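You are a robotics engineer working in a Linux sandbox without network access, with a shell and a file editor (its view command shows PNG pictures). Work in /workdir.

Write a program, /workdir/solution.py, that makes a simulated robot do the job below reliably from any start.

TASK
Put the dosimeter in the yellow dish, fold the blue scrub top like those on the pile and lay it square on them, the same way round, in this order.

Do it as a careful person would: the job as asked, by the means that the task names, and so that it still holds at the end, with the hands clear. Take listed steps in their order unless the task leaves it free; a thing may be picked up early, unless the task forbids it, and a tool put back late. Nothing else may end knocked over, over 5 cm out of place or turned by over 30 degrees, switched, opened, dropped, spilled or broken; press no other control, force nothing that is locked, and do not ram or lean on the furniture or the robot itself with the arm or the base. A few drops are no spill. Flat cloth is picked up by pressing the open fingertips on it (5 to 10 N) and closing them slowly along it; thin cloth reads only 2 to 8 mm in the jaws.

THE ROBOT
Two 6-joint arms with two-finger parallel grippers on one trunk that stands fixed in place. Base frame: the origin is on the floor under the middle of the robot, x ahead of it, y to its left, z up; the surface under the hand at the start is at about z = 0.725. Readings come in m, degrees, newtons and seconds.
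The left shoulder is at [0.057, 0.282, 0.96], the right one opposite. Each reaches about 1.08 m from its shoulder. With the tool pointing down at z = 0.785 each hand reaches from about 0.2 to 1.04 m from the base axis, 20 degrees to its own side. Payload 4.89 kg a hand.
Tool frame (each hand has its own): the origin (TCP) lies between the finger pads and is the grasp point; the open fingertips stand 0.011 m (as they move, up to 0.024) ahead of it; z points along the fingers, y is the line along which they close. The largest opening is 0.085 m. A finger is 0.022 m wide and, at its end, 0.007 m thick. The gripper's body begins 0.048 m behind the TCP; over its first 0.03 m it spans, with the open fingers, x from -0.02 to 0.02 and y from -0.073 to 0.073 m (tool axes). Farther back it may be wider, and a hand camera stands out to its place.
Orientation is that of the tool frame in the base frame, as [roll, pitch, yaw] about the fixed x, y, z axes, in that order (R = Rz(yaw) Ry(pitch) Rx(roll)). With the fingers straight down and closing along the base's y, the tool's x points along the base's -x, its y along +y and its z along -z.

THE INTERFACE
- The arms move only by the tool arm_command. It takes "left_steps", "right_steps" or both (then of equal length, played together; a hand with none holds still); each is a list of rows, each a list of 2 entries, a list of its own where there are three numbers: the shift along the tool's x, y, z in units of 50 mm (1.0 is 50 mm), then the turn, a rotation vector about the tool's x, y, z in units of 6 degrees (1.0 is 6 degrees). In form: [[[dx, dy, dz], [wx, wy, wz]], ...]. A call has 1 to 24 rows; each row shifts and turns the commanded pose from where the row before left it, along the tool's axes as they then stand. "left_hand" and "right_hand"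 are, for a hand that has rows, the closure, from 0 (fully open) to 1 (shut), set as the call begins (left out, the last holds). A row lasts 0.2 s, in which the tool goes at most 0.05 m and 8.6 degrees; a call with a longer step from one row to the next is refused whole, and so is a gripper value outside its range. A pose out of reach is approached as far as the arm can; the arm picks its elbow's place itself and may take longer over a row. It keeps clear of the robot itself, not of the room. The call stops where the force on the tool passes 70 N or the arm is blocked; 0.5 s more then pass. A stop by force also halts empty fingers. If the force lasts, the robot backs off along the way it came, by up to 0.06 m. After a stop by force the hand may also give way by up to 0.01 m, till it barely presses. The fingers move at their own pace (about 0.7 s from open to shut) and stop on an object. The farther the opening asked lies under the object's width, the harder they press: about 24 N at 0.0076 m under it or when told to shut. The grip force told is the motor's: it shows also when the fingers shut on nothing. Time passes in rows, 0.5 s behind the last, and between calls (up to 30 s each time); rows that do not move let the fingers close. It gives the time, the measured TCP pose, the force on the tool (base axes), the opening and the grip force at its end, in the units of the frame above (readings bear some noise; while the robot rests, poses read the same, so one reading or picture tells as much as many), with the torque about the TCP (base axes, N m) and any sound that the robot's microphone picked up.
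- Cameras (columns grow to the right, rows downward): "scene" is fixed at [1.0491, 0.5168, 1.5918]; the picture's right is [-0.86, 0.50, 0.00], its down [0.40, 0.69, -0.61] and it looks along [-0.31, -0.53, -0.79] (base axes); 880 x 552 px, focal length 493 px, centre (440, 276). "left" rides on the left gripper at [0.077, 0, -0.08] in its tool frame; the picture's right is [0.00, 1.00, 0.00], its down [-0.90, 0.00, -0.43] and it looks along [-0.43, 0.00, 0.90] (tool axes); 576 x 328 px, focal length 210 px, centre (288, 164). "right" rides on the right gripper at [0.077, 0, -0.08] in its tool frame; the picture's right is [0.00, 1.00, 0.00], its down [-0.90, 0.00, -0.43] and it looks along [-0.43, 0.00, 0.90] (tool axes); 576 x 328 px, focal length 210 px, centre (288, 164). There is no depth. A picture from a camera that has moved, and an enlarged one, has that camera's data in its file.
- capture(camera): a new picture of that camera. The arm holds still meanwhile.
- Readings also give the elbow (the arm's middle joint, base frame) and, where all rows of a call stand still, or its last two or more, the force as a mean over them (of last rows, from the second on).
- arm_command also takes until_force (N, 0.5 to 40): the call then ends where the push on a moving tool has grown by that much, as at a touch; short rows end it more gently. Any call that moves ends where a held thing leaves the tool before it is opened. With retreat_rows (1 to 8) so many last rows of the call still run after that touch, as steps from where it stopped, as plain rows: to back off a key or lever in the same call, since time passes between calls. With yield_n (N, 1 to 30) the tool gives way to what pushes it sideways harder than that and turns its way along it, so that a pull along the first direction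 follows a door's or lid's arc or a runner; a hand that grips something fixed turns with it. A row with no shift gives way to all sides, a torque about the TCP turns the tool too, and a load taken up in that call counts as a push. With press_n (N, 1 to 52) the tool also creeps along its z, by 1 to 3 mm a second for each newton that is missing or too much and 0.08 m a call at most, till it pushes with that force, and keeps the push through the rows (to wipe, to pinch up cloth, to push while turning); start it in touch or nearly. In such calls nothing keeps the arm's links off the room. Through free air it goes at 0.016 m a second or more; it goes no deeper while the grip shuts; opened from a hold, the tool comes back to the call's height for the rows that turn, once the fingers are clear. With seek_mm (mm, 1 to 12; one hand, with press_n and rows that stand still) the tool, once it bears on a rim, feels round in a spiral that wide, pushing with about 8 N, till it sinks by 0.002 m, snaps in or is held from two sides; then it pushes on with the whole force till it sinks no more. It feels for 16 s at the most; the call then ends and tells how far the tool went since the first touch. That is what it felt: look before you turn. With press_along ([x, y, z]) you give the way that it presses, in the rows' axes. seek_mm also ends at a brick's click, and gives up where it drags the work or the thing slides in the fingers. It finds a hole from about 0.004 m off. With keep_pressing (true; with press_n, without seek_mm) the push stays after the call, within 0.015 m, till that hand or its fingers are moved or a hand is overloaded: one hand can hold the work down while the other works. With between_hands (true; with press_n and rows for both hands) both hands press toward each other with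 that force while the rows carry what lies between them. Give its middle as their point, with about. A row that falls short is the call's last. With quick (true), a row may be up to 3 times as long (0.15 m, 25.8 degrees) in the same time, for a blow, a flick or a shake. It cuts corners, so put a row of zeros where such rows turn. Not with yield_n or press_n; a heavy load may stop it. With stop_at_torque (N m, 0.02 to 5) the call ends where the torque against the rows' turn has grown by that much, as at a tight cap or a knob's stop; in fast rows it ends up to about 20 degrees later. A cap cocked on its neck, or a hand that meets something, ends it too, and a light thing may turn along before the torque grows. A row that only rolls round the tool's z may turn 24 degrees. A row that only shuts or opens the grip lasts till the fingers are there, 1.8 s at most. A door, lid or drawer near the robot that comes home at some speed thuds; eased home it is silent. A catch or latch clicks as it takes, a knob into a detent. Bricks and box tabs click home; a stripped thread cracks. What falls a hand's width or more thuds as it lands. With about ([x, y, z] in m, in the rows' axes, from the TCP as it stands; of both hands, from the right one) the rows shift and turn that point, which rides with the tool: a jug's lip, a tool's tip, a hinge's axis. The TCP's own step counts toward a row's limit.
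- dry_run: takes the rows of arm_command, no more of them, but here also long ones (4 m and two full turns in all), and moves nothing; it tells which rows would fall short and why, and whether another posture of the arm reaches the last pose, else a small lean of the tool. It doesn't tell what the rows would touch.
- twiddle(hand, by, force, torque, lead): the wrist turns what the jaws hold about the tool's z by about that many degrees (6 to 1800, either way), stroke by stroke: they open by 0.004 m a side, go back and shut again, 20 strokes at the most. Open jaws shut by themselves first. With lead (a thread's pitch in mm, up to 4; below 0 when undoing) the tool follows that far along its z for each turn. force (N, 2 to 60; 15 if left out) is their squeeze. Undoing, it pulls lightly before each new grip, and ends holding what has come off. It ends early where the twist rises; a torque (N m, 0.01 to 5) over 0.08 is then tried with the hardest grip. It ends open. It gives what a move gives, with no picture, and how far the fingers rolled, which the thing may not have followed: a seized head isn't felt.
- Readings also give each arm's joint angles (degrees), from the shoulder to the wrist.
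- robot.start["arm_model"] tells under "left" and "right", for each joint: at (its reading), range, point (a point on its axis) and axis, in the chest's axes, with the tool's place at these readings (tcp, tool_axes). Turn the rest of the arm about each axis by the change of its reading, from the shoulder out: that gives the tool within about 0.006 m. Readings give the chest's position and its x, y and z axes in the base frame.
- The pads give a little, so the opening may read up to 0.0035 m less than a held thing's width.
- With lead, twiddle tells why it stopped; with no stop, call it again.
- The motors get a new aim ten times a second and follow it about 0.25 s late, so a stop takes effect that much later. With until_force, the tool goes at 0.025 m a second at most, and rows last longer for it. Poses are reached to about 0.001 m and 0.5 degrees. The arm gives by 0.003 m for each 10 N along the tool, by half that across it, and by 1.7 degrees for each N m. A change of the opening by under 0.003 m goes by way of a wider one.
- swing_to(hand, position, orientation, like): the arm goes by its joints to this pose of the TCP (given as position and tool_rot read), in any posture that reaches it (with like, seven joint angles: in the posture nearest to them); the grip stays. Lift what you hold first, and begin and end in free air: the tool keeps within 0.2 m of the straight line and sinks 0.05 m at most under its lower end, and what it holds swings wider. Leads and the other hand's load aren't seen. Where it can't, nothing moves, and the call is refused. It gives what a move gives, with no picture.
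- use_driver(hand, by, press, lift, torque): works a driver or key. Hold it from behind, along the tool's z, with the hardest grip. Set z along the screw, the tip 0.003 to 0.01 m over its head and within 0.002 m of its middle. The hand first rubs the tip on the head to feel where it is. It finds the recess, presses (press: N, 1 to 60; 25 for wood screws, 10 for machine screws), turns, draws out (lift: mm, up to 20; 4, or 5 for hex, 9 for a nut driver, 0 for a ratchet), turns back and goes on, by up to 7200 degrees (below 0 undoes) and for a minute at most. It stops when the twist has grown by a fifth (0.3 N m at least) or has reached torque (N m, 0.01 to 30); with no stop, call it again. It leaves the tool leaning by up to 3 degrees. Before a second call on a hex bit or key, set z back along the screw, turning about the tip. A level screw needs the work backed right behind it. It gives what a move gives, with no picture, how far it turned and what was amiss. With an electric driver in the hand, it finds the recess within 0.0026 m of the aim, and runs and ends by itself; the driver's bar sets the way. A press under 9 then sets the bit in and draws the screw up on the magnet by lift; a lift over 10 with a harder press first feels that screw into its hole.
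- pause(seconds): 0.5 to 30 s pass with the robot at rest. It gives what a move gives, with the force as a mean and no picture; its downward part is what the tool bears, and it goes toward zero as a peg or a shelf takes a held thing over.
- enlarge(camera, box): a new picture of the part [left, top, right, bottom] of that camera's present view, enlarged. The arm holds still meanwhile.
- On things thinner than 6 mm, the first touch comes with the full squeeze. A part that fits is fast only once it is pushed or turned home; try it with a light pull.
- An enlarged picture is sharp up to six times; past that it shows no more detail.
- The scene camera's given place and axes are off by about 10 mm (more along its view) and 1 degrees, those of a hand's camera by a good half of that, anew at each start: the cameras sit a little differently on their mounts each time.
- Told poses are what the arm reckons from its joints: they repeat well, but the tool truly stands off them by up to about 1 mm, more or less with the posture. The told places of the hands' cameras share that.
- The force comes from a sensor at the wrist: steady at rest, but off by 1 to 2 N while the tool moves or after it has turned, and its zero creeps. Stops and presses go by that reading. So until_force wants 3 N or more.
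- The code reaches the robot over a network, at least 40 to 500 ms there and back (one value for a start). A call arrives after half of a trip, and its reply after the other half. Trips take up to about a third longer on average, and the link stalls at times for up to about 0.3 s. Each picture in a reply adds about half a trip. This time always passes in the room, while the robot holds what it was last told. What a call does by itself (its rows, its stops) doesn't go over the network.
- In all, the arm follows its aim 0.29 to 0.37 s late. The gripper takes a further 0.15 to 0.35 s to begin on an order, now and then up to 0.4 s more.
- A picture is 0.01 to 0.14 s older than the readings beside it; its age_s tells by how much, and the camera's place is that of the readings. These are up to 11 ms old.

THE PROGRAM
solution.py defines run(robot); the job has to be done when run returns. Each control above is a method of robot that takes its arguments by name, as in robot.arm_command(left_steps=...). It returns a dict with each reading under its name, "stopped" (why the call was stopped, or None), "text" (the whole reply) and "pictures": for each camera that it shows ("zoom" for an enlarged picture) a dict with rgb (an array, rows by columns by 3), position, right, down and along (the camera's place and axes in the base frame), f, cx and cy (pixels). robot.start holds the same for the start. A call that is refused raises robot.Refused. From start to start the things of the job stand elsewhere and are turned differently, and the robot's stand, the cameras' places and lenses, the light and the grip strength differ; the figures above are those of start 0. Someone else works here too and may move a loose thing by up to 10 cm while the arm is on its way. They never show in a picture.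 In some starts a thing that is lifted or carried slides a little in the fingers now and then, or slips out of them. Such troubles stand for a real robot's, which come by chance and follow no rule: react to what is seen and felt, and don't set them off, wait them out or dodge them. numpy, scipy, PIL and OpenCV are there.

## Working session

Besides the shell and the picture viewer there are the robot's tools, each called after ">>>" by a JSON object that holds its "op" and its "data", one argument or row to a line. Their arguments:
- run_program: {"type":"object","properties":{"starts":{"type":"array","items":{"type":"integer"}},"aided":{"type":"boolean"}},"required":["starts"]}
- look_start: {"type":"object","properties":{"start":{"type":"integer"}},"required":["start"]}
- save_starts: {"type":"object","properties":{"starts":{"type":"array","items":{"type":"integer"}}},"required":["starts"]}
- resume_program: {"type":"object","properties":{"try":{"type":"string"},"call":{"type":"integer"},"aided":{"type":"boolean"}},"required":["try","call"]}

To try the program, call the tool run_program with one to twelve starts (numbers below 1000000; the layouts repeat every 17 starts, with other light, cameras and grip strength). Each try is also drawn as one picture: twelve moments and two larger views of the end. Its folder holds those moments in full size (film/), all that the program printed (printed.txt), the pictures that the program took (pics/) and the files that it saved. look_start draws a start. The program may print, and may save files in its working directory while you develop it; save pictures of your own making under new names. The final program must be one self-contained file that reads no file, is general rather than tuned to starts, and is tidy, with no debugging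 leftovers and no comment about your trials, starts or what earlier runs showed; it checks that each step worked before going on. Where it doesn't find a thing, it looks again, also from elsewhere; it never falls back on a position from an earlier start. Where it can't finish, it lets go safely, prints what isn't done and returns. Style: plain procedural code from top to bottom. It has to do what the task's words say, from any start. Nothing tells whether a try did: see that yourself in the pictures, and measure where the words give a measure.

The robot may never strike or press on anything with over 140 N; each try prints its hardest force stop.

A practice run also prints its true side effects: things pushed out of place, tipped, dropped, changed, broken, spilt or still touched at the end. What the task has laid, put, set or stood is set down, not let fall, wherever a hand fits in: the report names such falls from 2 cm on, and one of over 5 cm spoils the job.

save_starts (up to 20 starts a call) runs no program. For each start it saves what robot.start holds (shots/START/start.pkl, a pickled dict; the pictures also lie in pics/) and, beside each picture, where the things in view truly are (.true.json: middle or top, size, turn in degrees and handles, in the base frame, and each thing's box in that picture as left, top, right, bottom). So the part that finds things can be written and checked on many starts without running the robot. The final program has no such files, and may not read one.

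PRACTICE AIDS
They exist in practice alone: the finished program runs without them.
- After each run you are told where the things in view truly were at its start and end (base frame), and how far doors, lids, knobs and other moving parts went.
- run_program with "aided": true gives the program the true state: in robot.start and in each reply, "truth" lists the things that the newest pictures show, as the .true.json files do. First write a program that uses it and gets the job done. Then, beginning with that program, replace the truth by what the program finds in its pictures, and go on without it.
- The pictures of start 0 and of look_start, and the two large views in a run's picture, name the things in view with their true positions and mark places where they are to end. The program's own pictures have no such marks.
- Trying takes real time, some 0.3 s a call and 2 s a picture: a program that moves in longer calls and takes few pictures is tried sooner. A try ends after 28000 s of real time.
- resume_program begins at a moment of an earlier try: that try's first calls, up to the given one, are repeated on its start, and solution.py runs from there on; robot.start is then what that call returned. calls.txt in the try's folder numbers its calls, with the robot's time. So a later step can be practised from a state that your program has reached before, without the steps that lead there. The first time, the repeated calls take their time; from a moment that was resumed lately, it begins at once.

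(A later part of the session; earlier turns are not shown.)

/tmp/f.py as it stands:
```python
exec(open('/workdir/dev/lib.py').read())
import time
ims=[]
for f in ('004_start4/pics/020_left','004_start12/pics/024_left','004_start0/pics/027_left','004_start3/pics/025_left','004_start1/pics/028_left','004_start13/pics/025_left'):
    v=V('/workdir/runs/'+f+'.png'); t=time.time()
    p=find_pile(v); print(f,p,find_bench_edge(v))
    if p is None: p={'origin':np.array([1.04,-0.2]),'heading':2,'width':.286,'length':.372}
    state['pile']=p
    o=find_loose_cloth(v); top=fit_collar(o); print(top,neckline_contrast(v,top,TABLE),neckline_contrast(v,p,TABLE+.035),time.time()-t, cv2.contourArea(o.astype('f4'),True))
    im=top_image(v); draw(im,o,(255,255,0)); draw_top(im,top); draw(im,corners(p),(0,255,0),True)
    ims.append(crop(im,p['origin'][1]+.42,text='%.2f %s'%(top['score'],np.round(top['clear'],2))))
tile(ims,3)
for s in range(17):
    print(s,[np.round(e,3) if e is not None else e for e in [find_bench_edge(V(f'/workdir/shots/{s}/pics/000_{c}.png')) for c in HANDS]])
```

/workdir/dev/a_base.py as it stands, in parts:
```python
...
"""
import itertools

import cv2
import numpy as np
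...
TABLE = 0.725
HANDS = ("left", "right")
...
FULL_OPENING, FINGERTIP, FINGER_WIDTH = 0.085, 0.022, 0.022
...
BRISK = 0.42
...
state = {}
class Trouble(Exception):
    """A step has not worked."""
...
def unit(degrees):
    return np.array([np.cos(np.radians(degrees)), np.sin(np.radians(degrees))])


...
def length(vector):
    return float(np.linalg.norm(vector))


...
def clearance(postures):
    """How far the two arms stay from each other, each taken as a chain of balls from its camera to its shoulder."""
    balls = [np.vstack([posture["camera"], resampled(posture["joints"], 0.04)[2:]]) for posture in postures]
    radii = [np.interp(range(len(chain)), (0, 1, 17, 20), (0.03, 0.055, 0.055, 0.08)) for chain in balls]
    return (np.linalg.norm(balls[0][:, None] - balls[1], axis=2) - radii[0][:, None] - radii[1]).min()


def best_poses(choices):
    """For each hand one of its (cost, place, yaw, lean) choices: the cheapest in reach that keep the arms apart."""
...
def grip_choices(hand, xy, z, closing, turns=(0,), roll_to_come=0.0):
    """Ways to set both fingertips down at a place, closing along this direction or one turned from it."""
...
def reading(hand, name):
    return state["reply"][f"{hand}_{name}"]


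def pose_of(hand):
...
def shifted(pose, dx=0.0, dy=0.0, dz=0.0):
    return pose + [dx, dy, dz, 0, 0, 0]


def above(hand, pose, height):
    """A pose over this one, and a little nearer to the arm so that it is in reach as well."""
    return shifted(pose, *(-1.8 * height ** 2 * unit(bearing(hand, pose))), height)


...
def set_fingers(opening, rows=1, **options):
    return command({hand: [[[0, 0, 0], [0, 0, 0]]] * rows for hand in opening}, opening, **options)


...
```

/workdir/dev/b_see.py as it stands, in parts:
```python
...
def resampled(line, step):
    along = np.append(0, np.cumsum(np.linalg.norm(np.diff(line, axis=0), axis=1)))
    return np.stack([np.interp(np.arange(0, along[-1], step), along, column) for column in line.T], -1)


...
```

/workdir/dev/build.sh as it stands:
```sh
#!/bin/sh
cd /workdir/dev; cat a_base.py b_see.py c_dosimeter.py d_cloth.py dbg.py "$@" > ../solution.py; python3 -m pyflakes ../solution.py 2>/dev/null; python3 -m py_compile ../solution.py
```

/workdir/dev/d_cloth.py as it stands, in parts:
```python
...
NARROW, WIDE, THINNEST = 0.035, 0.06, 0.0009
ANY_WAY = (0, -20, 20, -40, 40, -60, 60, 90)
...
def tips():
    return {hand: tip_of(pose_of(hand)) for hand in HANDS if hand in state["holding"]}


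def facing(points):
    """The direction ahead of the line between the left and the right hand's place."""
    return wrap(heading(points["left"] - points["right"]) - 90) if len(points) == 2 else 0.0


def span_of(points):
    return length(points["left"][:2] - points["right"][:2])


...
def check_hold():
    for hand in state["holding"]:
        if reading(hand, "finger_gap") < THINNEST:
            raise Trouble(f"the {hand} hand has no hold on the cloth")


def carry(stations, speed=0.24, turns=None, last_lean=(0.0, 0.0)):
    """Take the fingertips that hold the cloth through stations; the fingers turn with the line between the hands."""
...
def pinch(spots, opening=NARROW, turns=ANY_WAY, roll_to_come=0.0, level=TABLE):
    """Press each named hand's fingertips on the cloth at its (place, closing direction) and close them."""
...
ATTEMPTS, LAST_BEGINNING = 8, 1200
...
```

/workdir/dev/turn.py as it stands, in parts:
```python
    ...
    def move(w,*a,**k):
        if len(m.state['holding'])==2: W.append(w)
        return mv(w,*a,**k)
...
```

```bash
cd /workdir; cat dev/d_cloth.py
```

```text
# ---------------------------------------------------------------- holding cloth

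NARROW, WIDE, THINNEST = 0.035, 0.06, 0.0009
ANY_WAY = (0, -20, 20, -40, 40, -60, 60, 90)
REACH = np.array([(0.1, 1.025), (0.2, 1.078), (0.3, 1.088), (0.4, 1.072), (0.6, 1.02), (0.8, 0.915)])


def right_end(span=0.69):
    """The y at which the right hand works on cloth of this span: beside the pile, and with room for the left hand."""
    return max(corners(state["pile"])[:, 1].max() + 0.065, min(state["bench"]["end"] - 0.07 - span, 0.005))


def tips():
    return {hand: tip_of(pose_of(hand)) for hand in HANDS if hand in state["holding"]}


def facing(points):
    """The direction ahead of the line between the left and the right hand's place."""
    return wrap(heading(points["left"] - points["right"]) - 90) if len(points) == 2 else 0.0


def span_of(points):
    return length(points["left"][:2] - points["right"][:2])


def within_reach(hand, point):
    """The point, drawn in toward the arm's foot as far as the hand's reach at that height asks."""
    out = point[:2] - FOOT[hand]
    return np.append(FOOT[hand] + out * min(np.interp(point[2] - TABLE, *REACH.T) / length(out), 1), point[2])


def stations_between(first, last):
    """Places for the fingertips on their way, in reach and no farther apart than the cloth between them allows."""
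    turn = facing(last) - facing(first)
    count = int(np.ceil(max(*(length(last[hand] - first[hand]) / 0.19 for hand in last), abs(turn) / 28, 1)))
    for share in np.linspace(0, 1, count + 1)[1:]:
        points = {hand: first[hand] + share * (last[hand] - first[hand]) for hand in last}
        if len(points) == 2:
            middle, span = sum(points.values()) / 2, span_of(first) + share * (span_of(last) - span_of(first))
            for hand, point in points.items():
                point[:2] = middle[:2] + span / 2 * unit(facing(first) + share * turn + 90 * SIDE[hand])
            for _ in range(30):
                pull = (points["left"] - points["right"]) * max(1 - span / span_of(points), 0) / 2
                points = {hand: within_reach(hand, point - SIDE[hand] * pull) for hand, point in points.items()}
        yield {hand: within_reach(hand, point) for hand, point in points.items()}


def check_hold():
    for hand in state["holding"]:
        if reading(hand, "finger_gap") < THINNEST:
            raise Trouble(f"the {hand} hand has no hold on the cloth")


def carry(stations, speed=0.24, turns=None, last_lean=(0.0, 0.0)):
    """Take the fingertips that hold the cloth through stations; the fingers turn with the line between the hands."""
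    steps = [tips()]
    for station in stations:
        steps += stations_between(steps[-1], {hand: np.add(point, [0, 0, TABLE]) for hand, point in station.items()})
    ways = {hand: [pose_of(hand)] for hand in steps[0]}
    for number, points in enumerate(steps[1:], 1):
        turned = {hand: facing(points) - facing(steps[0]) + (turns or {}).get(hand, 0) * min(2 * number / len(steps), 1)
                  for hand in points}
        lean = np.multiply(last_lean, max(number + 3 - len(steps), 0) / 2)
        choices = {hand: carry_choices(hand, point, ways[hand][0][5] + turned[hand], lean) for hand, point in points.items()}
        for hand, pose in best_poses(choices).items():
            ways[hand].append(pose)
    stopped = move({hand: way[1:] for hand, way in ways.items()}, speed)
    check_hold()
    if stopped:
        raise Trouble(f"the cloth could not be carried: {stopped}")


def pinch(spots, opening=NARROW, turns=ANY_WAY, roll_to_come=0.0, level=TABLE):
    """Press each named hand's fingertips on the cloth at its (place, closing direction) and close them."""
    level -= 0.012 * (opening / FULL_OPENING) ** 3
    grips = best_poses({hand: grip_choices(hand, point, level, closing, turns, roll_to_come)
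                        for hand, (point, closing) in spots.items()})
    move({hand: above(hand, grip, 0.13) for hand, grip in grips.items()}, BRISK, {hand: opening for hand in grips})
    stopped = move({hand: [shifted(grip, dz=dz) for dz in (0.035, 0.014, 0.004, 0)] for hand, grip in grips.items()})
    if stopped:
        raise Trouble(f"the fingers do not get down to the cloth: {stopped}")
    for width in np.linspace(opening, 0, 1 + round(opening / 0.03))[1:]:
        set_fingers({hand: width for hand in grips}, 2, press_n=7)
    state["holding"] |= set(grips)
    check_hold()


def let_go(*hands):
    """Open these hands, draw them back along their fingers and lift them."""
    ways = {}
    for hand in hands:
        back = shifted(pose_of(hand), *(-0.04 * tool_axes(pose_of(hand))[:, 2]))
        ways[hand] = [pose_of(hand)] * 4 + [(pose_of(hand) + back) / 2, back, above(hand, back, 0.1)]
    move(ways, opening={hand: NARROW for hand in hands})
    state["holding"] -= set(hands)


# ---------------------------------------------------------------- spreading and folding

FOLDED, HEM_TO_FOLD = 0.37, 0.281


def look_at_cloth():
    """The loose cloth's outline, with the view and the hand that took it."""
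    hand = "right" if "left" in state["holding"] else "left"
    y = right_end() + (0.355 if hand == "left" else 0.075)
    pose = make_pose([bench_edge(y) + 0.02, y], TABLE + 0.54, 0, (9, 0))
    while not reachable(hand, pose):
        pose[3:5] += 2 * unit(bearing(hand, pose) + 25)
    view = view_from(hand, pose)
    outline = find_loose_cloth(view)
    if outline is None or len(on_bench(outline)[0]) < 100:
        raise Trouble("the scrub top is nowhere to be seen")
    return {"outline": outline, "view": view, "hand": hand}


def look_for_neckline(top, z):
    closer = look_closer(top["hand"], top["view"], np.append(place(top, (0, 0.07)), z), 0.14)
    return find_neckline(closer, top, z)


def inside_tip(outline, index, depth=0.024):
    """A place just inside the outline at a tip, and the direction in which the tip points."""
    pointing = wrap(heading(directions(outline, 20)[index]) - 90)
    return outline[index] - depth * unit(pointing), pointing


def tip_toward(outline, degrees):
    """The tip of the outline, on the bench and in the left hand's reach, that lies farthest in this direction."""
    usable = (np.linalg.norm(outline - FOOT["left"], axis=1) < 1.02) & (outline[:, 0] > bench_edge(outline[:, 1]))
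    return inside_tip(outline, np.argmax(np.where(usable, outline @ unit(degrees), -np.inf)))


def first_on_cloth(outline, hand, points, depth=0.02):
    """The first of these points that lies this deep in the outline, on the bench and in the hand's reach."""
    contour = (outline * 1000).astype(np.float32)
    for point in points:
        if (cv2.pointPolygonTest(contour, point * 1000, True) > depth * 1000
                and length(point - FOOT[hand]) < 1.0 and point[0] > bench_edge(point[1]) + 0.02):
            return point
    raise OutOfReach(f"the {hand} hand finds no place to take the top")


def draw_out(pointing):
    """Lift the cloth clear with the left hand and lay it down at full length; gives the tip at its other end."""
    tail, way = np.array([bench_edge(right_end()) + 0.11, right_end() + 0.015]), unit(70)
    turn = wrap(70 - pointing)
    if abs(pose_of("left")[5] + turn) > 140:
        turn -= 360 * np.sign(turn)
    carry([{"left": (*(tips()["left"][:2] + tail) / 2, 0.4)}, {"left": (*(tail - 0.08 * way), 0.8)}], 0.33,
          {"left": np.clip(turn, -140 - pose_of("left")[5], 140 - pose_of("left")[5])})
    carry([{"left": (*(tail + 0.44 * way), 0.17)}, {"left": (*(tail + 0.72 * way), 0.02)}])
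    outline = look_at_cloth()["outline"]
    return inside_tip(outline, np.argmax(np.linalg.norm(outline - tips()["left"][:2], axis=1)))


def farthest(hand, y, up):
    """The greatest x that the hand's fingertips get to at this y and this height over the bench."""
    return FOOT[hand][0] + np.sqrt(np.interp(up, *REACH.T) ** 2 - (y - FOOT[hand][1]) ** 2)


def hang_before_bench(up):
    """Lift the cloth till it hangs before the bench, and stretch it between the hands; gives their span."""
    span = span_of(tips())
    ys = {"right": right_end(span) + 0.045, "left": right_end(span) + 0.035 + span}
    carry([{hand: (*tip[:2], up / 3) for hand, tip in tips().items()},
           {hand: (bench_edge(y) - 0.12, y, up) for hand, y in ys.items()}], 0.33)
    away = tips()["right"] - tips()["left"]
    move({"right": shifted(pose_of("right"), *(0.14 * away / length(away)))}, 0.03, until_force=3)
    check_hold()
    return 0.97 * span_of(tips())


def drag_over_edge(span, depth):
    """Draw this much of the hanging cloth over the bench's edge, which smooths it, and lower the hands."""
    ys = {"right": right_end(span), "left": right_end(span) + span}
    first, drawn, last = {}, {}, {}
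    for hand, y in ys.items():
        choices = [(bench_edge(y) + depth - 0.7 * (up - 0.03), y, up) for up in np.arange(0.05, 0.5, 0.01)]
        first[hand] = (bench_edge(y) - 0.04, y, 0.2)
        drawn[hand] = next(point for point in choices if point[0] < farthest(hand, *point[1:]))
        last[hand] = (min(bench_edge(y) + depth, farthest(hand, y, 0) - 0.02), y, 0.015)
    carry([first, drawn, drawn, last])


def drag_flat(span, depth):
    """Draw the hanging cloth over the bench's edge with low hands; gives the middle between them, headed back."""
    y = right_end(span)
    right = np.array([min(bench_edge(y) + depth, farthest("right", y, 0) - 0.01), y])
    slant = -np.degrees(min(2 * (bench_edge(y) + depth - right[0]), 0.08) / span)
    ends = {"right": right, "left": right + span * unit(90 + slant)}
    way = ends["left"][0] - bench_edge(ends["left"][1])
    carry([{hand: (*(end - back * unit(slant)), up) for hand, end in ends.items()}
           for back, up in ((way + 0.06, 0.12), (way - 0.05, 0.06), (0.04, 0.04), (0, 0.012))])
    return {"origin": sum(tips().values())[:2] / 2, "heading": facing(tips()) + 180}


def near_sleeve(top, hand):
    """The outermost place on the top's near sleeve or shoulder that this hand can pinch, and the way its edge runs."""
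    line = [(-out, np.interp(out, *HALF_TOP[2:7].T) + inside)
            for out in np.arange(0.3, 0.14, -0.01) for inside in (0.02, 0.026, 0.032, 0.038)]
    return first_on_cloth(top["outline"], hand, place(top, line)), top["heading"] + 58


def lay_out_aslant():
    """Lay the cloth out from the two tips that the hands hold; gives the top's place, if its collar lies open."""
    drag_over_edge(hang_before_bench(0.6), 0.54)
    let_go("left")
    top = fit_top(look_at_cloth())
    return top if top["score"] > 0.54 else None


def turn_over(top):
    """Take the top by its other sleeve and lay it out again, which brings its other side up."""
    too_far = length(place(top, (-0.22, 0.11)) - FOOT["right"]) - 0.97
    if too_far > 0:
        x, y, _ = tips()["right"]
        carry([{"right": (x, y, 0.08)}, {"right": (x, y - 0.03 - 1.5 * too_far, PILE_HEIGHT + 0.025)}])
        top = fit_top(look_at_cloth())
    let_go("right")
    pinch({"right": near_sleeve(top, "right")})
    x, y, _ = tips()["right"]
    carry([{"right": (x + 0.1, y - 0.18, 0.1)}])
    pinch({"left": tip_toward(look_at_cloth()["outline"], 70)})
    return lay_out_aslant()


def open_out():
    """Work the cloth until its collar and one sleeve lie flat and face up, the other sleeve in the right hand."""
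    for toward in (-153, -100, -135, -100):
        tip = tip_toward(look_at_cloth()["outline"], toward)
        pinch({"left": tip})
        pinch({"right": draw_out(tip[1])})
        top = lay_out_aslant()
        for turns_left in (2, 1, 0):
            if top and look_for_neckline(top, TABLE + 0.004):
                return top
            if top and turns_left:
                top = turn_over(top)
        let_go("right")
    raise Trouble("the top does not open out")


def spread_from_sleeves(top):
    """Lay the top face down with its hem toward the robot, and take it by the hem's corners."""
    pinch({"left": near_sleeve(top, "left")})
    span = hang_before_bench(0.62)
    drag_over_edge(span, TOP_LENGTH + 0.055 - np.interp(span / 2, *HALF_TOP[2:7].T))
    let_go(*HANDS)
    outline = look_at_cloth()["outline"]
    ends = {hand: outline[np.argmax(outline @ unit(153 * SIDE[hand]))] for hand in HANDS}
    if abs(span_of(ends) - 2 * HALF_BODY) > 0.09:
        raise Trouble("the top's hem does not lie open")
    inward = {hand: unit(facing(ends) - 53 * SIDE[hand]) for hand in HANDS}
    pinch({hand: (first_on_cloth(outline, hand, end + np.outer(np.arange(0.034, 0.06, 0.003), inward[hand]), 0.016),
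                  facing(ends) + 90) for hand, end in ends.items()})


def far_edge(top, outline):
    """The top's frame set on the middle of the straight edge that lies about at its origin, and that edge's length."""
    points = local(top, outline)
    edge = points[(np.abs(points[:, 0]) < 0.16) & (np.abs(points[:, 1]) < 0.09)]
    if len(edge) < 100:
        raise Trouble("the top does not lie where it was laid")
    slope, down = np.polyfit(*edge.T, 1)
    top = {"origin": place(top, (0, down)), "heading": top["heading"] + np.degrees(slope)}
    points = local(top, outline)
    across = points[points[:, 1] > -0.06, 0]
    return dict(top, origin=place(top, ((across.min() + across.max()) / 2, 0)), width=np.ptp(across))


def spread_from_hem():
    """Lay the top's lower part face up and flat, and take it at both ends of the line that it is folded on."""
    hem = drag_flat(hang_before_bench(0.72), 0.43)
    let_go("left")
    outline = look_at_cloth()["outline"]
    hem = far_edge(hem, outline)
    if abs(hem["width"] - 2 * HALF_BODY) > 0.08:
        raise Trouble("the top does not lie flat from its hem")
    for hand in HANDS:
        line = [(-SIDE[hand] * out, -HEM_TO_FOLD) for out in np.arange(0.27, 0.12, -0.003)]
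        spot = first_on_cloth(outline, hand, place(hem, line))
        if hand in state["holding"]:
            let_go(hand)
        pinch({hand: (spot, hem["heading"])})


def fold_in_two():
    """Lay the top face up, collar toward the robot, with its lower part under it; gives its fold's place."""
    fold = drag_flat(hang_before_bench(0.44), FOLDED + 0.015)
    let_go(*HANDS)
    return fold


def measure_folded(fold):
    """The half folded top's place by its neckline, and the place of its fold."""
    seen = look_at_cloth()
    fold = far_edge(fold, seen["outline"])
    top = look_for_neckline(dict(seen, origin=place(fold, (0, -FOLDED)), heading=fold["heading"]), TABLE + 0.012)
    if top is None:
        raise Trouble("the collar does not show on the half folded top")
    aside, down = local(fold, top["origin"])
    if abs(aside) > 0.035 or abs(down + FOLDED) > 0.03 or abs(fold["width"] - 2 * HALF_BODY - 0.02) > 0.06:
        raise Trouble("the top is not folded straight")
    return dict(top, length=-down), fold


# ---------------------------------------------------------------- the pile

PILE_MAP = np.stack(np.meshgrid(np.arange(0.19, -0.19, -CELL), np.arange(-0.05, 0.41, CELL)), -1)


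def push_pile(distance):
    """Slide the pile to its left, or to its right if the distance is negative, by its lowest garment."""
    pile, side = state["pile"], np.sign(distance)
    way = unit(pile["heading"] + 90 * side)
    point = place(pile, (-side * (pile["width"] / 2 + 0.009), pile["length"] / 2 + 0.005))
    for ahead in range(0, 22, 3):
        z = TABLE - 0.001 + 0.6 * WIDE * np.radians(ahead)
        touch = tip_pose(np.append(point, z), pile["heading"] - 90 * side, 22 * way + ahead * unit(pile["heading"]))
        if reachable("right", shifted(touch, *(-0.02 * way))) and reachable("right", shifted(touch, *(abs(distance) * way))):
            break
    first = shifted(touch, *(-0.014 * way))
    over = shifted(first, *(-0.008 * way), 0.035)
    move({"right": [above("right", shifted(over, *(-0.02 * way)), 0.12), over]}, opening={"right": WIDE})
    if not move({"right": first}, 0.04, until_force=4):
        move({"right": shifted(touch, *(abs(distance) * way))}, 0.05)
    back = shifted(pose_of("right"), *(-0.014 * way))
    move({"right": [back, above("right", shifted(back, *(-0.02 * way)), 0.12)]}, 0.1)
    state["pile"] = dict(pile, origin=pile["origin"] + way * max((back - first)[:2] @ way, 0))


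def bring_pile_in_reach():
    """Look where the pile is, and slide it toward the left hand until that reaches its right edge."""
    for _ in range(4):
        pile = measure_pile()
        shifts = np.arange(0, 0.4, 0.005)
        corner = place(pile, np.outer(shifts, (1, 0)) + (0.022 - pile["width"] / 2, pile["length"] - 0.023))
        lacking = shifts[np.argmax(np.linalg.norm(corner - FOOT["left"], axis=1) < REACH[:, 1].max())]
        if lacking == 0:
            return
        state.setdefault("pile's place", middle_of(pile)[:2])
        push_pile(lacking + 0.035)
    raise Trouble("the pile does not come into the left hand's reach")


def put_pile_back():
    """Slide the pile back to where it was found, if it was slid away from there."""
    if "pile's place" not in state:
        return
    for _ in range(3):
        push_pile(local(state["pile"], state["pile's place"])[0])
        seen = find_pile(look_at_pile()) or state["pile"]
        origin = middle_of(seen)[:2] + state["pile"]["length"] / 2 * unit(seen["heading"])
        state["pile"] = dict(state["pile"], origin=origin, heading=seen["heading"])
        if abs(local(state["pile"], state["pile's place"])[0]) < 0.02:
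            del state["pile's place"]
            return
    raise Trouble("the pile does not go back to its place")


def lay_on_pile(top, fold):
    """Take the top along one of its long fold lines, and lay it on the pile with both sides folded under."""
    pile = state["pile"]
    half = pile["width"] / 2
    spots = {"left": place(fold, (half + 0.01, -0.026)), "right": place(top, (half + 0.01, 0.085))}
    pinch({hand: (spot, top["heading"] + 90) for hand, spot in spots.items()}, WIDE,
          (0, -15, 15, -30, 30, -45, 45), 190, TABLE + 0.002)
    downs = {"left": (pile["length"] + top["length"]) / 2 - 0.026}
    downs["right"] = downs["left"] - span_of(spots)

    def station(along, up):
        return {hand: (*place(pile, (along - half, down)), PILE_HEIGHT + up) for hand, down in downs.items()}

    flank, end = half + 0.01 + HALF_BODY - WIDE / 2, 2 * half - 0.021
    carry([{hand: (x, y + 0.05, 0.12) for hand, (x, y, _) in tips().items()},
           {hand: (x, y + 0.12, 0.3) for hand, (x, y, _) in tips().items()},
           {hand: (x, y + 0.12, flank + 0.2) for hand, (x, y, _) in tips().items()},
           station(0.32, flank + 0.19)], turns={"right": min(-28 - pose_of("right")[5], 0)})
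    carry([station(0.32, flank + 0.16), station(0.16, flank), station(0.06, flank - 0.05), station(-0.005, flank - 0.06)], 0.2)
    carry([station(0.0, flank - 0.085), station(0.03, end - 0.022), station(end / 2, end / 2), station(end - 0.04, 0.045),
           station(end, 0.022)], 0.2, last_lean=45 * unit(pile["heading"] - 90))
    let_go(*HANDS)


def scan_pile():
    """A close-up of the pile, and how far the cloth stands over the pile's own height all over PILE_MAP."""
    views = [look_closer("right", look_at_pile(shift), middle_of(state["pile"]), 0.25)
             for shift in ((0, 0), (-0.08, 0.06), (-0.05, -0.08))]
    return views[0], cloth_heights(views, place(state["pile"], PILE_MAP)) - PILE_HEIGHT


def check_on_pile():
    pile, (view, heights) = state["pile"], scan_pile()
    aside, short = np.abs(PILE_MAP[..., 0]) - pile["width"] / 2, pile["length"] - PILE_MAP[..., 1]
    outside = np.max([aside, -short, -PILE_MAP[..., 1] - 0.005], 0)
    body = (outside < -0.025) & (PILE_MAP[..., 1] > 0.07) & (short - aside > 0.06)
    neck = find_neckline(view, pile, TABLE + PILE_HEIGHT + 0.016)
    if np.sum(heights[outside > 0.02] >= -PILE_HEIGHT) * CELL ** 2 > 0.0001:
        raise Trouble("the top sticks out from the pile")
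    if np.sum(heights[body] < 0.003) * CELL ** 2 > 0.0004:
        raise Trouble("the top does not cover the pile")
    if np.percentile(heights[body], 99) > 0.052:
        raise Trouble("the top does not lie smooth")
    if neck is None or np.abs(local(pile, neck["origin"])).max() > 0.022:
        raise Trouble("the top's collar does not show where the others' do")


# ---------------------------------------------------------------- the job

ATTEMPTS, LAST_BEGINNING = 8, 1200


def put_down():
    """Free both hands; cloth that is still held is first laid on the free part of the bench."""
    state["holding"] = set([hand for hand in tips() if reading(hand, "finger_gap") >= THINNEST][:1])
    for hand in HANDS:
        if hand not in state["holding"]:
            lift = np.clip(TABLE + 0.16 - pose_of(hand)[2], 0, 0.12)
            move({hand: [pose_of(hand)] * 3 + [above(hand, pose_of(hand), lift), rest_pose(hand)]}, opening={hand: WIDE})
    for hand, tip in tips().items():
        if tip[2] > TABLE + 0.08 or over_pile(tip, 0):
            y = right_end() + 0.25 + 0.12 * SIDE[hand]
            carry([{hand: (*tip[:2], max(tip[2] - TABLE, 0.5))}]
                  + [{hand: (bench_edge(y) + inward, y, up)} for inward, up in ((0.05, 0.78), (0.14, 0.72), (0.36, 0.04))])
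        let_go(hand)


def clear_pile():
    """Take the top off the pile, if it lies there."""
    inside = ndimage.distance_transform_edt(scan_pile()[1] > 0.007) * CELL
    if inside.max() > 0.03:
        spot = place(state["pile"], PILE_MAP.reshape(-1, 2)[inside.argmax()])
        pinch({"right": (spot, 90)}, level=TABLE + PILE_HEIGHT + 0.008)
        put_down()


def fold_and_pile_top():
    for attempt in range(1, ATTEMPTS + 1):
        try:
            if attempt > 1:
                put_down()
                clear_pile()
                put_pile_back()
            spread_from_sleeves(open_out())
            spread_from_hem()
            fold = fold_in_two()
            bring_pile_in_reach()
            lay_on_pile(*measure_folded(fold))
            check_on_pile()
            return
        except Trouble as trouble:
            if attempt == ATTEMPTS or state["reply"]["t"] > LAST_BEGINNING:
                raise
            print(f"Folding anew, since {trouble}.")


def run(robot):
    state.clear()
    state.update(robot=robot, reply=robot.start, holding=set(), mount={hand: np.zeros(6) for hand in HANDS})
    undone = "The dosimeter is not in the dish and the scrub top is not folded"
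    try:
        put_dosimeter_in_dish(look_round())
        undone = "The scrub top does not lie neatly folded on the pile"
        fold_and_pile_top()
        print("The dosimeter is in the dish, and the scrub top lies folded on the pile.")
    except Trouble as trouble:
        print(f"{undone}: {trouble}.")
    for step in (put_down, put_pile_back, put_down):
        try:
            step()
        except Trouble as trouble:
            print(f"In leaving the bench, {trouble}.")
```

```bash
cd /workdir; cat dev/dbg.py; cat dev/ev.sh; cat dev/m4.sh
```

```text
# ---- DEBUG
import time, pickle, json, traceback
T0 = time.time()
np.set_printoptions(precision=3, suppress=True, linewidth=200, legacy='1.25')
def log(*a):
    with open('log.txt', 'a') as f:
        print('[%6.1f %5.0f]' % (state['reply']['t'], time.time() - T0), *a, file=f)
def bump():
    state['calls'] = state.get('calls', 0) + 1
    return state['calls']
_command, _raw_close_up, _corrected = command, raw_close_up, corrected
def command(rows, opening=None, **options):
    t0 = time.time(); s0 = state['reply']['t']
    st = _command(rows, opening, **options)
    r = state['reply']
    log('call%d %dr %.1fs' % (bump(), len(next(iter(rows.values()))), r['t'] - s0),
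        ' '.join('%s %s F%s g%.4f' % (h[0], np.round(pose_of(h), 3).tolist()[:3] + np.round(pose_of(h)[3:]).astype(int).tolist(), r[h + '_force'], r[h + '_finger_gap']) for h in rows), options or '', 'STOP ' + st if st else '')
    if st: log('   TEXT', r['text'][:400].replace('\n', ' | '))
    return st
def keep(picture, camera, r):
    n = bump()
    for t in r.get('truth') or []:
        state.setdefault('truth', {})[t['name']] = t
    top = [t for t in r.get('truth') or [] if t['name'] == 'blue scrub top' and state.get('cloth')]
    log('pic%d' % n, camera, *[(t['own_corners'], t['neck'], t['lies_open'], t['top_z']) for t in top])
    small = dict(picture, rgb=cv2.imencode('.png', picture['rgb'])[1])
    pickle.dump({'picture': small, 'camera': camera, 'state': {k: v for k, v in state.items() if k not in ('robot', 'reply')}}, open('v%03d_%s.pkl' % (n, camera), 'wb'))
    return picture
def raw_picture(camera):
    r = state["robot"].capture(camera=camera)
    return keep(r["pictures"][camera], camera, r)
def raw_close_up(camera, *a):
    return keep(_raw_close_up(camera, *a), camera + 'Z', {})
def peek(why):
    log('peek', why); raw_picture('scene')
def traced(name):
    f = globals()[name]
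    def g(*a, **k):
        short = lambda x: {k: short(v) for k, v in x.items() if k not in ('rgb', 'axes', 'view')} if isinstance(x, dict) else '..' if isinstance(x, np.ndarray) and x.size > 12 else round(x, 3) if isinstance(x, float) else [short(v) for v in x] if isinstance(x, (tuple, list)) else x
        log('>>', name, *short(a))
        r = f(*a, **k)
        log('<<', name, short(r))
        return r
    globals()[name] = g
for _n in 'locate calibrate holds_dosimeter carry_dosimeter lower_until_touch look_at_cloth draw_out drag_over_edge hang_before_bench drag_flat far_edge fit_top near_sleeve open_out spread_from_sleeves spread_from_hem fold_in_two measure_folded push_pile put_down find_neckline turn_over lay_on_pile pinch find_pile find_bench check_on_pile clear_pile put_pile_back'.split():
    traced(_n)
_carry = carry
def carry(*a, **k):
    _carry(*a, **k)
    if traceback.extract_stack()[-2].name == 'lay_on_pile': peek('lay')
def _init(self, *a):
    Exception.__init__(self, *a); log('TROUBLE', *a)
    if state.get('cloth'): peek('trouble')
Trouble.__init__ = _init
_run, _open_out = run, open_out
class Enough(Exception): pass
LIMIT = 1500
def open_out():
    state['cloth'] = True
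    if time.time() - T0 > LIMIT:
        look_at_cloth(); raise Enough()
    return _open_out()
def begin(robot):
    state.update(holding=set(), robot=robot, reply=robot.start, mount={c: np.zeros(6) for c in ('left', 'right', 'scene')})
def run(robot):
    try:
        _run(robot); peek('end')
    except Exception:
        log(traceback.format_exc())
        print(traceback.format_exc()[-100:])
LAYOUTS = {0: [0.847, -0.222], 1: [0.854, -0.203], 2: [0.815, -0.097], 3: [0.82, -0.289], 4: [0.786, -0.095], 5: [0.927, -0.194], 7: [0.822, -0.468], 8: [0.793, -0.143], 9: [0.912, -0.308], 10: [0.854, -0.153], 12: [0.833, -0.094], 13: [0.828, -0.488], 14: [0.871, -0.14], 15: [0.785, -0.094], 6: [0.87, -0.21], 11: [0.9, -0.17], 16: [0.86, -0.075]}
def variant(table):
    c = place(state['pile'], (0, 0.18))
    k = min(table, key=lambda k: length(c - LAYOUTS[k]))
    state.update(table[k]); log('variant', k, table[k])
for d in "$@"; do echo "== $d"; grep -E "TROUBLE|STOP|<< fit_top|<< far_edge|<< measure_folded|<< find_bench|<< find_pile|>> (open_out|turn_over|spread_from|fold_in|push_pile|lay_on|check_on|clear_pile|carry_dos)|<< (check_on|hang_before)" $d/log.txt | grep -v "until_force" | sed -E "s/'outline': '\.\.', //; s/'fit': '\.\.', //; s/array//g; s/'hand': '[a-z]*', //; s/; the commanded.*//" | cut -c1-${W:-190}; done
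cd /workdir; (python3 dev/mock4.py 0 1 2 3 4 5 6 7 8 > /tmp/m1.txt 2>&1 &  python3 dev/mock4.py 9 10 11 12 13 14 15 16 > /tmp/m2.txt 2>&1; wait); cut -c1-170 /tmp/m1.txt /tmp/m2.txt | head -45
```

```bash
cd /workdir; cat dev/turn.py; cat dev/mock4.py; cat dev/mock.py; cat dev/layinfo.py; ls runs | tail -30
```

```text
"""turn.py rundirs: planned poses of the lay's turn, from each run's own solution.py"""
import sys,re,pickle,glob,os; sys.path.insert(0,'/workdir/dev'); dirs=[os.path.abspath(d) for d in sys.argv[2:]]; own=sys.argv[1]; sys.argv=sys.argv[:1]
from mock import *
from numpy import array
os.chdir('/tmp/mk'); np.set_printoptions(precision=2,suppress=True,linewidth=200)
for d in dirs:
    txt=open(d+'/log.txt').read()
    if '>> lay_on_pile' not in txt: continue
    m=load(d+'/solution.py' if own[0]=='o' else '/workdir/solution.py'); rb=Mock(m,0); m.begin(rb); np.set_printoptions(precision=2)
    i=txt.index('>> lay_on_pile'); n=re.findall(r'pic(\d+) (\w+)',txt[:i])[-1]
    st=pickle.load(open(d+'/v%03d_%s.pkl'%(int(n[0]),n[1]),'rb'))['state']; m.state.update(st); m.state['holding']=set()
    if 'bench' not in st: m.state['bench']=dict(slope=st['edge'][0],x0=st['edge'][1],end=1.)
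    top,fold=[eval(x) for x in re.findall(r'\{.*?\}',txt[i:].split('\n')[0])]
    m.move({h:m.rest_pose(h) for h in m.HANDS}); W=[]; mv=m.move
    def move(w,*a,**k):
        if len(m.state['holding'])==2: W.append(w)
        return mv(w,*a,**k)
    m.move=move; m.peek=lambda *a:None; m.lay_on_pile(top,fold)
    calls=re.findall(r'call\d+ (\d+r [\d.]+s)',txt[i:])[4:7]
    print(d[-11:],'FAILED' if 'fell short' in txt[i:] or 'STOP' in txt[i:] else 'ok',calls)
    for L,R in zip(W[0]['left'],W[0]['right']):
        P=[m.arm_posture('left',L),m.arm_posture('right',R)]; f=m.facing({'left':m.tip_of(L),'right':m.tip_of(R)})
        seg=[[np.linspace(p['joints'][k],p['joints'][k+1],12) for k in range(6)]+[p['camera'][None]] for p in P]
        names='tool link off fore elb upper cam'.split()
        D=sorted((np.linalg.norm(a[:,None]-b,axis=2).min(),names[k]+'-'+names[l]) for k,a in enumerate(seg[0]) for l,b in enumerate(seg[1]))
        if own[1:]=='v' or -40<f<70: print('  f%4.0f'%f,L,R,'clr %.3f'%m.clearance(P),' '.join('%s %.3f'%(n,x) for x,n in D[:3]))
"""reach test of the cloth actions over the layouts"""
import sys; args=sys.argv[1:]; sys.argv=sys.argv[:1]
exec(open('/workdir/dev/mock2.py').read())
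import traceback,warnings,time; warnings.simplefilter('ignore')
for st in args or range(17):
    l=LAY[str(st)]; l.setdefault('dos',[0.7,l['c'][1]+.25]); l.setdefault('dish',[0.7,l['c'][1]-.25]); l.setdefault('top',[0.85,l['c'][1]+.58])
    m=load(); rb=M2(m,int(st)); m.begin(rb); rb.dos=np.array([5,5.])
    S=m.state; S['bench']=dict(slope=0,x0=l['xe'],end=l['end']); S['pile']={'origin':np.array(l['c'])+0.18*m.unit(l['yaw']),'heading':l['yaw'],'width':.28,'length':.36}
    ps=m.right_end()-.065; xe=l['xe']; print('== layout',st,'xe',xe,'ps %.2f'%ps,end=' ')
    def T(name,f,hold=None):
        t=rb.r['t']; c=time.time()
        try:
            r=f(); print(name,'%.0f/%.1f'%(rb.r['t']-t,time.time()-c),end=' '); return r
        except Exception as e:
            print('\n  FAIL',name,repr(e) if isinstance(e,m.Trouble) else repr(e)[:60], [x.lineno for x in traceback.extract_tb(sys.exc_info()[2])][2:4]); S['holding']=set(hold or [])
    def mk(h,o,keep=None):
        P=m.PATTERN.copy()
        if keep: P[:,1]=np.clip(P[:,1],*keep)
        return m.resampled(m.place({'heading':h,'origin':np.array(o)},np.vstack([P,P[:1]])),.002)
    df=m.drag_flat; last={}
    def df2(*a):
        r=df(*a); last.update(r); print('[%.2f %.0f]'%(r['origin'][0]-xe,r['heading']),end=''); return r
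    m.drag_flat=df2
    queue=[lambda:mk(-110,[xe+.2,ps+.4])*.4+.6*np.array([xe+.2,ps+.4]),lambda:mk(-110,[xe+.1,ps+.08])*.5+.5*np.array([xe+.1,ps+.08]),lambda:mk(-130.,[xe+.25,ps+.2]),lambda:mk(-130.,[xe+.25,ps+.05]),lambda:mk(-117.,[xe+.25,ps+.1]),lambda:mk(-117.,[xe+.25,ps+.1]),lambda:mk(5,[xe+.8,ps+.44],(.2,1)),
           lambda:mk(last['heading'],m.place(last,(0,-.65))),lambda:mk(last['heading'],m.place(last,(0,-.36)),(0,.37))]
    lac=m.look_at_cloth
    def fake():
        r=lac(); return dict(r,outline=queue.pop(0)())
    faces=[False,True,True]
    def face(t,z):
        if len(faces)==2 and len(queue)==4: queue.pop(0)
        return t if faces.pop(0) else None
    mv=m.move
    m.move=lambda w,*a,**k: None if k.get('until_force')==3 else mv(w,*a,**k)
    m.look_at_cloth=fake; m.look_for_neckline=face
    S.update(slack=1.01,closing=0)
    top=T('open',lambda:m.open_out())
    T('S0',lambda:m.spread_from_sleeves(top))
    T('S180',m.spread_from_hem)
    r=T('T',m.fold_in_two)
    m.find_pile=lambda v:None
    T('push',m.bring_pile_in_reach)
    T('lay',lambda:m.lay_on_pile(*m.measure_folded(r)))
    m.cloth_heights=lambda v,p:np.pad(np.full(np.array(p.shape[:2])-40,.06),20)
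    T('clear',m.clear_pile); T('back',m.put_pile_back); T('down',m.put_down)
    print()
"""Kinematic stand-in for the robot: checks rows and reach, returns the start pictures."""
import sys, pickle, json, numpy as np, importlib.util
from scipy.spatial.transform import Rotation
def load(path='/workdir/solution.py'):
    sp=importlib.util.spec_from_file_location('sol',path); m=importlib.util.module_from_spec(sp); sp.loader.exec_module(m); return m
class Refused(Exception): pass
class Mock:
    Refused=Refused
    def __init__(s,m,start):
        s.m=m; s.start=pickle.load(open(f'/workdir/shots/{start}/start.pkl','rb'))
        s.start['truth']=sum([json.load(open(f'/workdir/shots/{start}/pics/000_{c}.true.json'))['things'] for c in ('scene','left','right')],[])
        s.r=dict(s.start); s.n=0
    def arm_command(s,**k):
        r=dict(s.r); m=s.m; s.n+=1; lens=set()
        for h in ('left','right'):
            rows=k.get(h+'_steps')
            if not rows:
                assert h+'_hand' not in k; continue
            lens.add(len(rows)); assert len(rows)<=24
            p=np.array(r[h+'_position']); R=Rotation.from_euler('xyz',r[h+'_tool_rot'],degrees=True); bad=None
            for i,(d,w) in enumerate(rows):
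                q=3 if k.get('quick') else 1
                assert np.linalg.norm(d)<=1.0*q and np.linalg.norm(w)*6<=8.6*q,(d,w)
                p=p+R.apply(np.array(d)*.05); R=R*Rotation.from_rotvec(np.array(w)*6,degrees=True)
                r[h+'_position']=p.tolist(); r[h+'_tool_rot']=R.as_euler('xyz',degrees=True).tolist()
                old=m.state['reply']; m.state['reply']=r; P=m.pose_of(h); m.state['reply']=old
                po=m.arm_posture(h,P); j=list(r[h+'_joint angles']); j[-1]=po['roll']; j[0]=po['roll']-m.SIDE[h]*P[5]; r[h+'_joint angles']=j
                if not m.reachable(h,P,0.002): bad=(i,P.round(2).tolist(),{a:np.round(b,3).tolist() for a,b in po.items()})
            if bad: print('  UNREACH',s.n,h,bad)
            if h+'_hand' in k: r[h+'_finger_gap']=max(0.004,0.085*(1-k[h+'_hand']))
        assert len(lens)==1
        r['t']+=0.2*lens.pop()+1.0; r['stopped']=None; s.r=r; return r
    def capture(s,camera): return dict(s.r)
    def pause(s,seconds): s.r=dict(s.r,t=s.r['t']+seconds); return s.r
if __name__=='__main__':
    import warnings; warnings.simplefilter('ignore')
    for st in sys.argv[1:]:
        m=load(); rb=Mock(m,int(st)); print('start',st); m.run(rb); print(' t',rb.r['t'])
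exec(open('/workdir/dev/lib.py').read())
import re
np.set_printoptions(precision=3,suppress=True,linewidth=250)
for d in sys.argv[1:]:
    txt=open(d+'/log.txt').read()
    for m in re.finditer(r'>> lay_on_pile.*?(<< lay_on_pile|TROUBLE)',txt,re.S):
        n=re.findall(r'pic(\d+) (\w+)',txt[:m.start()])[-1]; PV(d+'/v%03d_%s.pkl'%(int(n[0]),n[1])); p=state['pile']; print(d)
        f=lambda q:np.append(local(p,q[:2])+[p['width']/2,0],q[2]-TABLE-PILE_HEIGHT)
        L=m[0].split('\n')
        for i,l in enumerate(L):
            if 'peek' in l and ' l [' in L[i-1]:
                c=re.search(r'scene (\(.*)',L[i+1]); c=eval(c[1]) if c else None
                print('  tips',*[f(tip_of(np.array(eval(q),float))) for q in re.findall(r' [lr] \[([^\]]*)\]',L[i-1])],'| long hem,sleeve',*([f(np.array(c[0][k])) for k in (1,2)] if c else []))
011_start8
012_start0
012_start1
012_start10
012_start12
012_start16
012_start6
013_start17
013_start20
013_start21
013_start22
013_start28
013_start33
014_start19
014_start24
014_start26
014_start30
014_start31
014_start38
015_start19
015_start24
015_start26
015_start28
015_start30
015_start31
016_start24
017_start0
017_start1
017_start2
017_start3
```

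```bash
cd /workdir; cat dev/gaps.py; for d in runs/01[2-5]_*; do awk '/>> lay_on_pile/{f=1} f&&/call/{n++; if(n==4||n==5) {s=""; for(i=1;i<=NF;i++) if($i ~ /^g0/) s=s" "$i; printf "%s |", s}} END{if(n) print FILENAME}' $d/log.txt; done
```

```text
import re,sys,glob
for d in sys.argv[1:]:
    g={}; out=[]; fn=''
    for l in open(d+'/log.txt'):
        m=re.search(r'>> (open_out|draw_out|hang_before_bench|drag_over_edge|drag_flat|lay_on_pile|put_down|turn_over|spread_from_\w+|fold_in_two)',l)
        if m and m[1] in('draw_out','hang_before_bench','drag_over_edge','drag_flat'): sub=m[1][:4]; n=0
        elif m: fn={'open_out':'D','spread_from_sleeves':'S','spread_from_hem':'H','fold_in_two':'T','lay_on_pile':'L'}.get(m[1],m[1][:4]); sub=''; n=0
        if not fn or not re.search(r'\] call\d',l): continue
        n+=1
        for h,v in re.findall(r' ([lr]) \[.*? g([-\d.]+)',l):
            v=float(v)*1000
            if 'press_n' not in l and g.get(h,99)<15 and v<g[h]-1.5: out.append('%s.%s%d:%s%.1f>%.1f'%(fn,sub,n,h,g[h],v))
            g[h]=v
    print(d[5:],' '.join(out))
 g0.0425 g0.0416 | g0.0211 g0.0216 |runs/012_start0/log.txt
 g0.0075 g0.0061 | g0.0065 g0.0054 |runs/013_start17/log.txt
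 g0.0064 g0.0061 | g0.0058 g0.0061 |runs/013_start20/log.txt
 g0.0068 g0.0076 | g0.0061 g0.0072 |runs/013_start22/log.txt
 g0.0068 g0.0061 | g0.0065 g0.0057 |runs/013_start28/log.txt
 g0.0065 g0.0051 | g0.0051 g0.0047 |runs/013_start33/log.txt
 g0.0076 g0.0067 | g0.0073 g0.0065 |runs/014_start26/log.txt
 g0.0073 g0.0064 | g0.0064 g0.0053 |runs/014_start38/log.txt
 g0.0038 g0.0070 | g0.0032 g0.0064 |runs/015_start19/log.txt
 g0.0072 g0.0068 | g0.0068 g0.0068 |runs/015_start24/log.txt
 g0.0081 g0.0076 | g0.0073 g0.0067 |runs/015_start26/log.txt
 g0.0065 g0.0076 | g0.0059 g0.0068 |runs/015_start30/log.txt
```

```bash
cd /workdir/dev; for f in a_base b_see c_dosimeter d_cloth; do cp $f.py old7_$f.txt; done
python3 - <<'EOF'
import re
def sub(path, old, new):
    s=open(path).read(); assert s.count(old)==1,(path,old,s.count(old)); open(path,'w').write(s.replace(old,new))
sub('a_base.py','''    balls = [np.vstack([posture["camera"], resampled(posture["joints"], 0.04)[2:]]) for posture in postures]
    radii = [np.interp(range(len(chain)), (0, 1, 17, 20), (0.03, 0.055, 0.055, 0.08)) for chain in balls]
''','''    balls = [np.vstack([each["camera"], each["joints"][2], resampled(each["joints"], 0.04)[2:]]) for each in postures]
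    radii = [np.interp(range(len(chain)), (0, 1, 18, 21), (0.03, 0.055, 0.055, 0.08)) for chain in balls]
''')
sub('a_base.py','''        if stopped:
            return stopped
    short = [hand for hand, way in ways.items() if length(pose_of(hand)[:3] - way[-1, :3]) > 0.03]
    return f"the {short[0]} hand fell short" if short else None
''','''        if stopped:
            return stopped
        for hand, poses in samples.items():
            if length(pose_of(hand)[:3] - poses[:first + 25][-1][:3]) > 0.03:
                return f"the {hand} hand fell short"
    return None
''')
sub('a_base.py','import itertools\n','import itertools\nimport time\n')
sub('d_cloth.py','''def pinch(spots, opening=NARROW, turns=ANY_WAY, roll_to_come=0.0, level=TABLE):
    """Press each named hand's fingertips on the cloth at its (place, closing direction) and close them."""
    level -= 0.012 * (opening / FULL_OPENING) ** 3
    grips = best_poses({hand: grip_choices(hand, point, level, closing, turns, roll_to_come)
                        for hand, (point, closing) in spots.items()})
    move({hand: above(hand, grip, 0.13) for hand, grip in grips.items()}, BRISK, {hand: opening for hand in grips})
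    stopped = move({hand: [shifted(grip, dz=dz) for dz in (0.035, 0.014, 0.004, 0)] for hand, grip in grips.items()})
    if stopped:
        raise Trouble(f"the fingers do not get down to the cloth: {stopped}")
    for width in np.linspace(opening, 0, 1 + round(opening / 0.03))[1:]:
        set_fingers({hand: width for hand in grips}, 2, press_n=7)
    state["holding"] |= set(grips)
    check_hold()
''','''def pinch(spots, opening=NARROW, turns=ANY_WAY, roll_to_come=0.0, level=TABLE, thickness=THINNEST):
    """Press each named hand's fingertips on the cloth at its (place, closing direction), close them and lift a little.

    A hand that then holds less than the thickness smooths its pleat out and pinches again.
    """
    drawn_back = 0.012 * (opening / FULL_OPENING) ** 3
    grips = best_poses({hand: grip_choices(hand, point, level - drawn_back, closing, turns, roll_to_come)
                        for hand, (point, closing) in spots.items()})
    move({hand: above(hand, grip, 0.13) for hand, grip in grips.items()}, BRISK, dict.fromkeys(grips, opening))
    stopped = move({hand: [shifted(grip, dz=dz) for dz in (0.035, 0.014, 0.004, 0)] for hand, grip in grips.items()})
    if stopped:
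        raise Trouble(f"the fingers do not get down to the cloth: {stopped}")
    state["holding"] |= set(grips)
    for again in range(3):
        if again:
            move({hand: shifted(grip, dz=drawn_back + 0.002) for hand, grip in grips.items()}, 0.06)
            set_fingers(dict.fromkeys(grips, opening))
            move(grips)
        for width in np.linspace(opening, 0, 1 + again + round(opening / 0.03))[1:]:
            set_fingers(dict.fromkeys(grips, width), 2, press_n=7 + 1.5 * again)
        move({hand: above(hand, grip, 0.028) for hand, grip in grips.items()}, 0.06)
        grips = {hand: grip for hand, grip in grips.items() if reading(hand, "finger_gap") < thickness}
        if not grips:
            break
    check_hold()
''')
sub('d_cloth.py','''(0, -15, 15, -30, 30, -45, 45), 190, TABLE + 0.002)''','''(0, -15, 15, -30, 30, -45, 45), 190, TABLE + 0.002, thickness=0.0042)''')
sub('d_cloth.py','''    def station(along, up):
''','''    def lifted(aside, up, turn=0):
        right = tips()["right"][:2] + [0, aside]
        return {"right": (*right, up), "left": (*(right + span_of(spots) * unit(facing(spots) + 90 + turn)), up)}

    def station(along, up):
''')
sub('d_cloth.py','''2 * half - 0.021
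    carry([{hand: (x, y + 0.05, 0.12) for hand, (x, y, _) in tips().items()},
           {hand: (x, y + 0.12, 0.3) for hand, (x, y, _) in tips().items()},
           {hand: (x, y + 0.12, flank + 0.2) for hand, (x, y, _) in tips().items()},
           station(0.32, flank + 0.19)], turns={"right": min(-28 - pose_of("right")[5], 0)})
    carry([station(0.32, flank + 0.16), station(0.16, flank), station(0.06, flank - 0.05), station(-0.005, flank - 0.06)], 0.2)
    carry([station(0.0, flank - 0.085),''','''2 * half - 0.025
    carry([lifted(0.05, 0.12), lifted(0.12, 0.3), lifted(0.12, flank + 0.2, 20), station(0.32, flank + 0.19)],
          turns={"right": min(-28 - pose_of("right")[5], 0)})
    carry([station(0.32, flank + 0.16), station(0.16, flank), station(0.06, flank - 0.045), station(-0.013, flank - 0.045)], 0.2)
    carry([station(-0.008, flank - 0.085),''')
sub('d_cloth.py','ATTEMPTS, LAST_BEGINNING = 8, 1200','ATTEMPTS, LAST_BEGINNING = 10, 12000')
sub('d_cloth.py','state["reply"]["t"] > LAST_BEGINNING','time.monotonic() - state["began"] > LAST_BEGINNING')
sub('d_cloth.py','''    state.update(robot=robot, reply=robot.start, holding=set(), mount={hand: np.zeros(6) for hand in HANDS})''','''    state.update(robot=robot, reply=robot.start, began=time.monotonic(), holding=set(),
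                 mount={hand: np.zeros(6) for hand in HANDS})''')
EOF
cd /workdir; sh dev/build.sh; python3 dev/turn.py n runs/015_start24 runs/015_start30 runs/015_start26 runs/014_start38 runs/013_start22 2>&1 | cut -c1-200
```

```text
015_start24 FAILED ['24r 4.5s', '20r 5.1s', '21r 6.7s']
Traceback (most recent call last):
  File "/workdir/dev/turn.py", line 22, in <module>
    P=[m.arm_posture('left',L),m.arm_posture('right',R)]; f=m.facing({'left':m.tip_of(L),'right':m.tip_of(R)})
       ~~~~~~~~~~~~~^^^^^^^^^^
  File "/workdir/solution.py", line 86, in arm_posture
    axes = tool_axes(pose)
  File "/workdir/solution.py", line 63, in tool_axes
    lean, yaw = (cv2.Rodrigues(np.radians(turn))[0] for turn in ([pose[4], -pose[3], 0.0], [0.0, 0.0, pose[5]]))
                                                                  ~~~~^^^
IndexError: invalid index to scalar variable.
```

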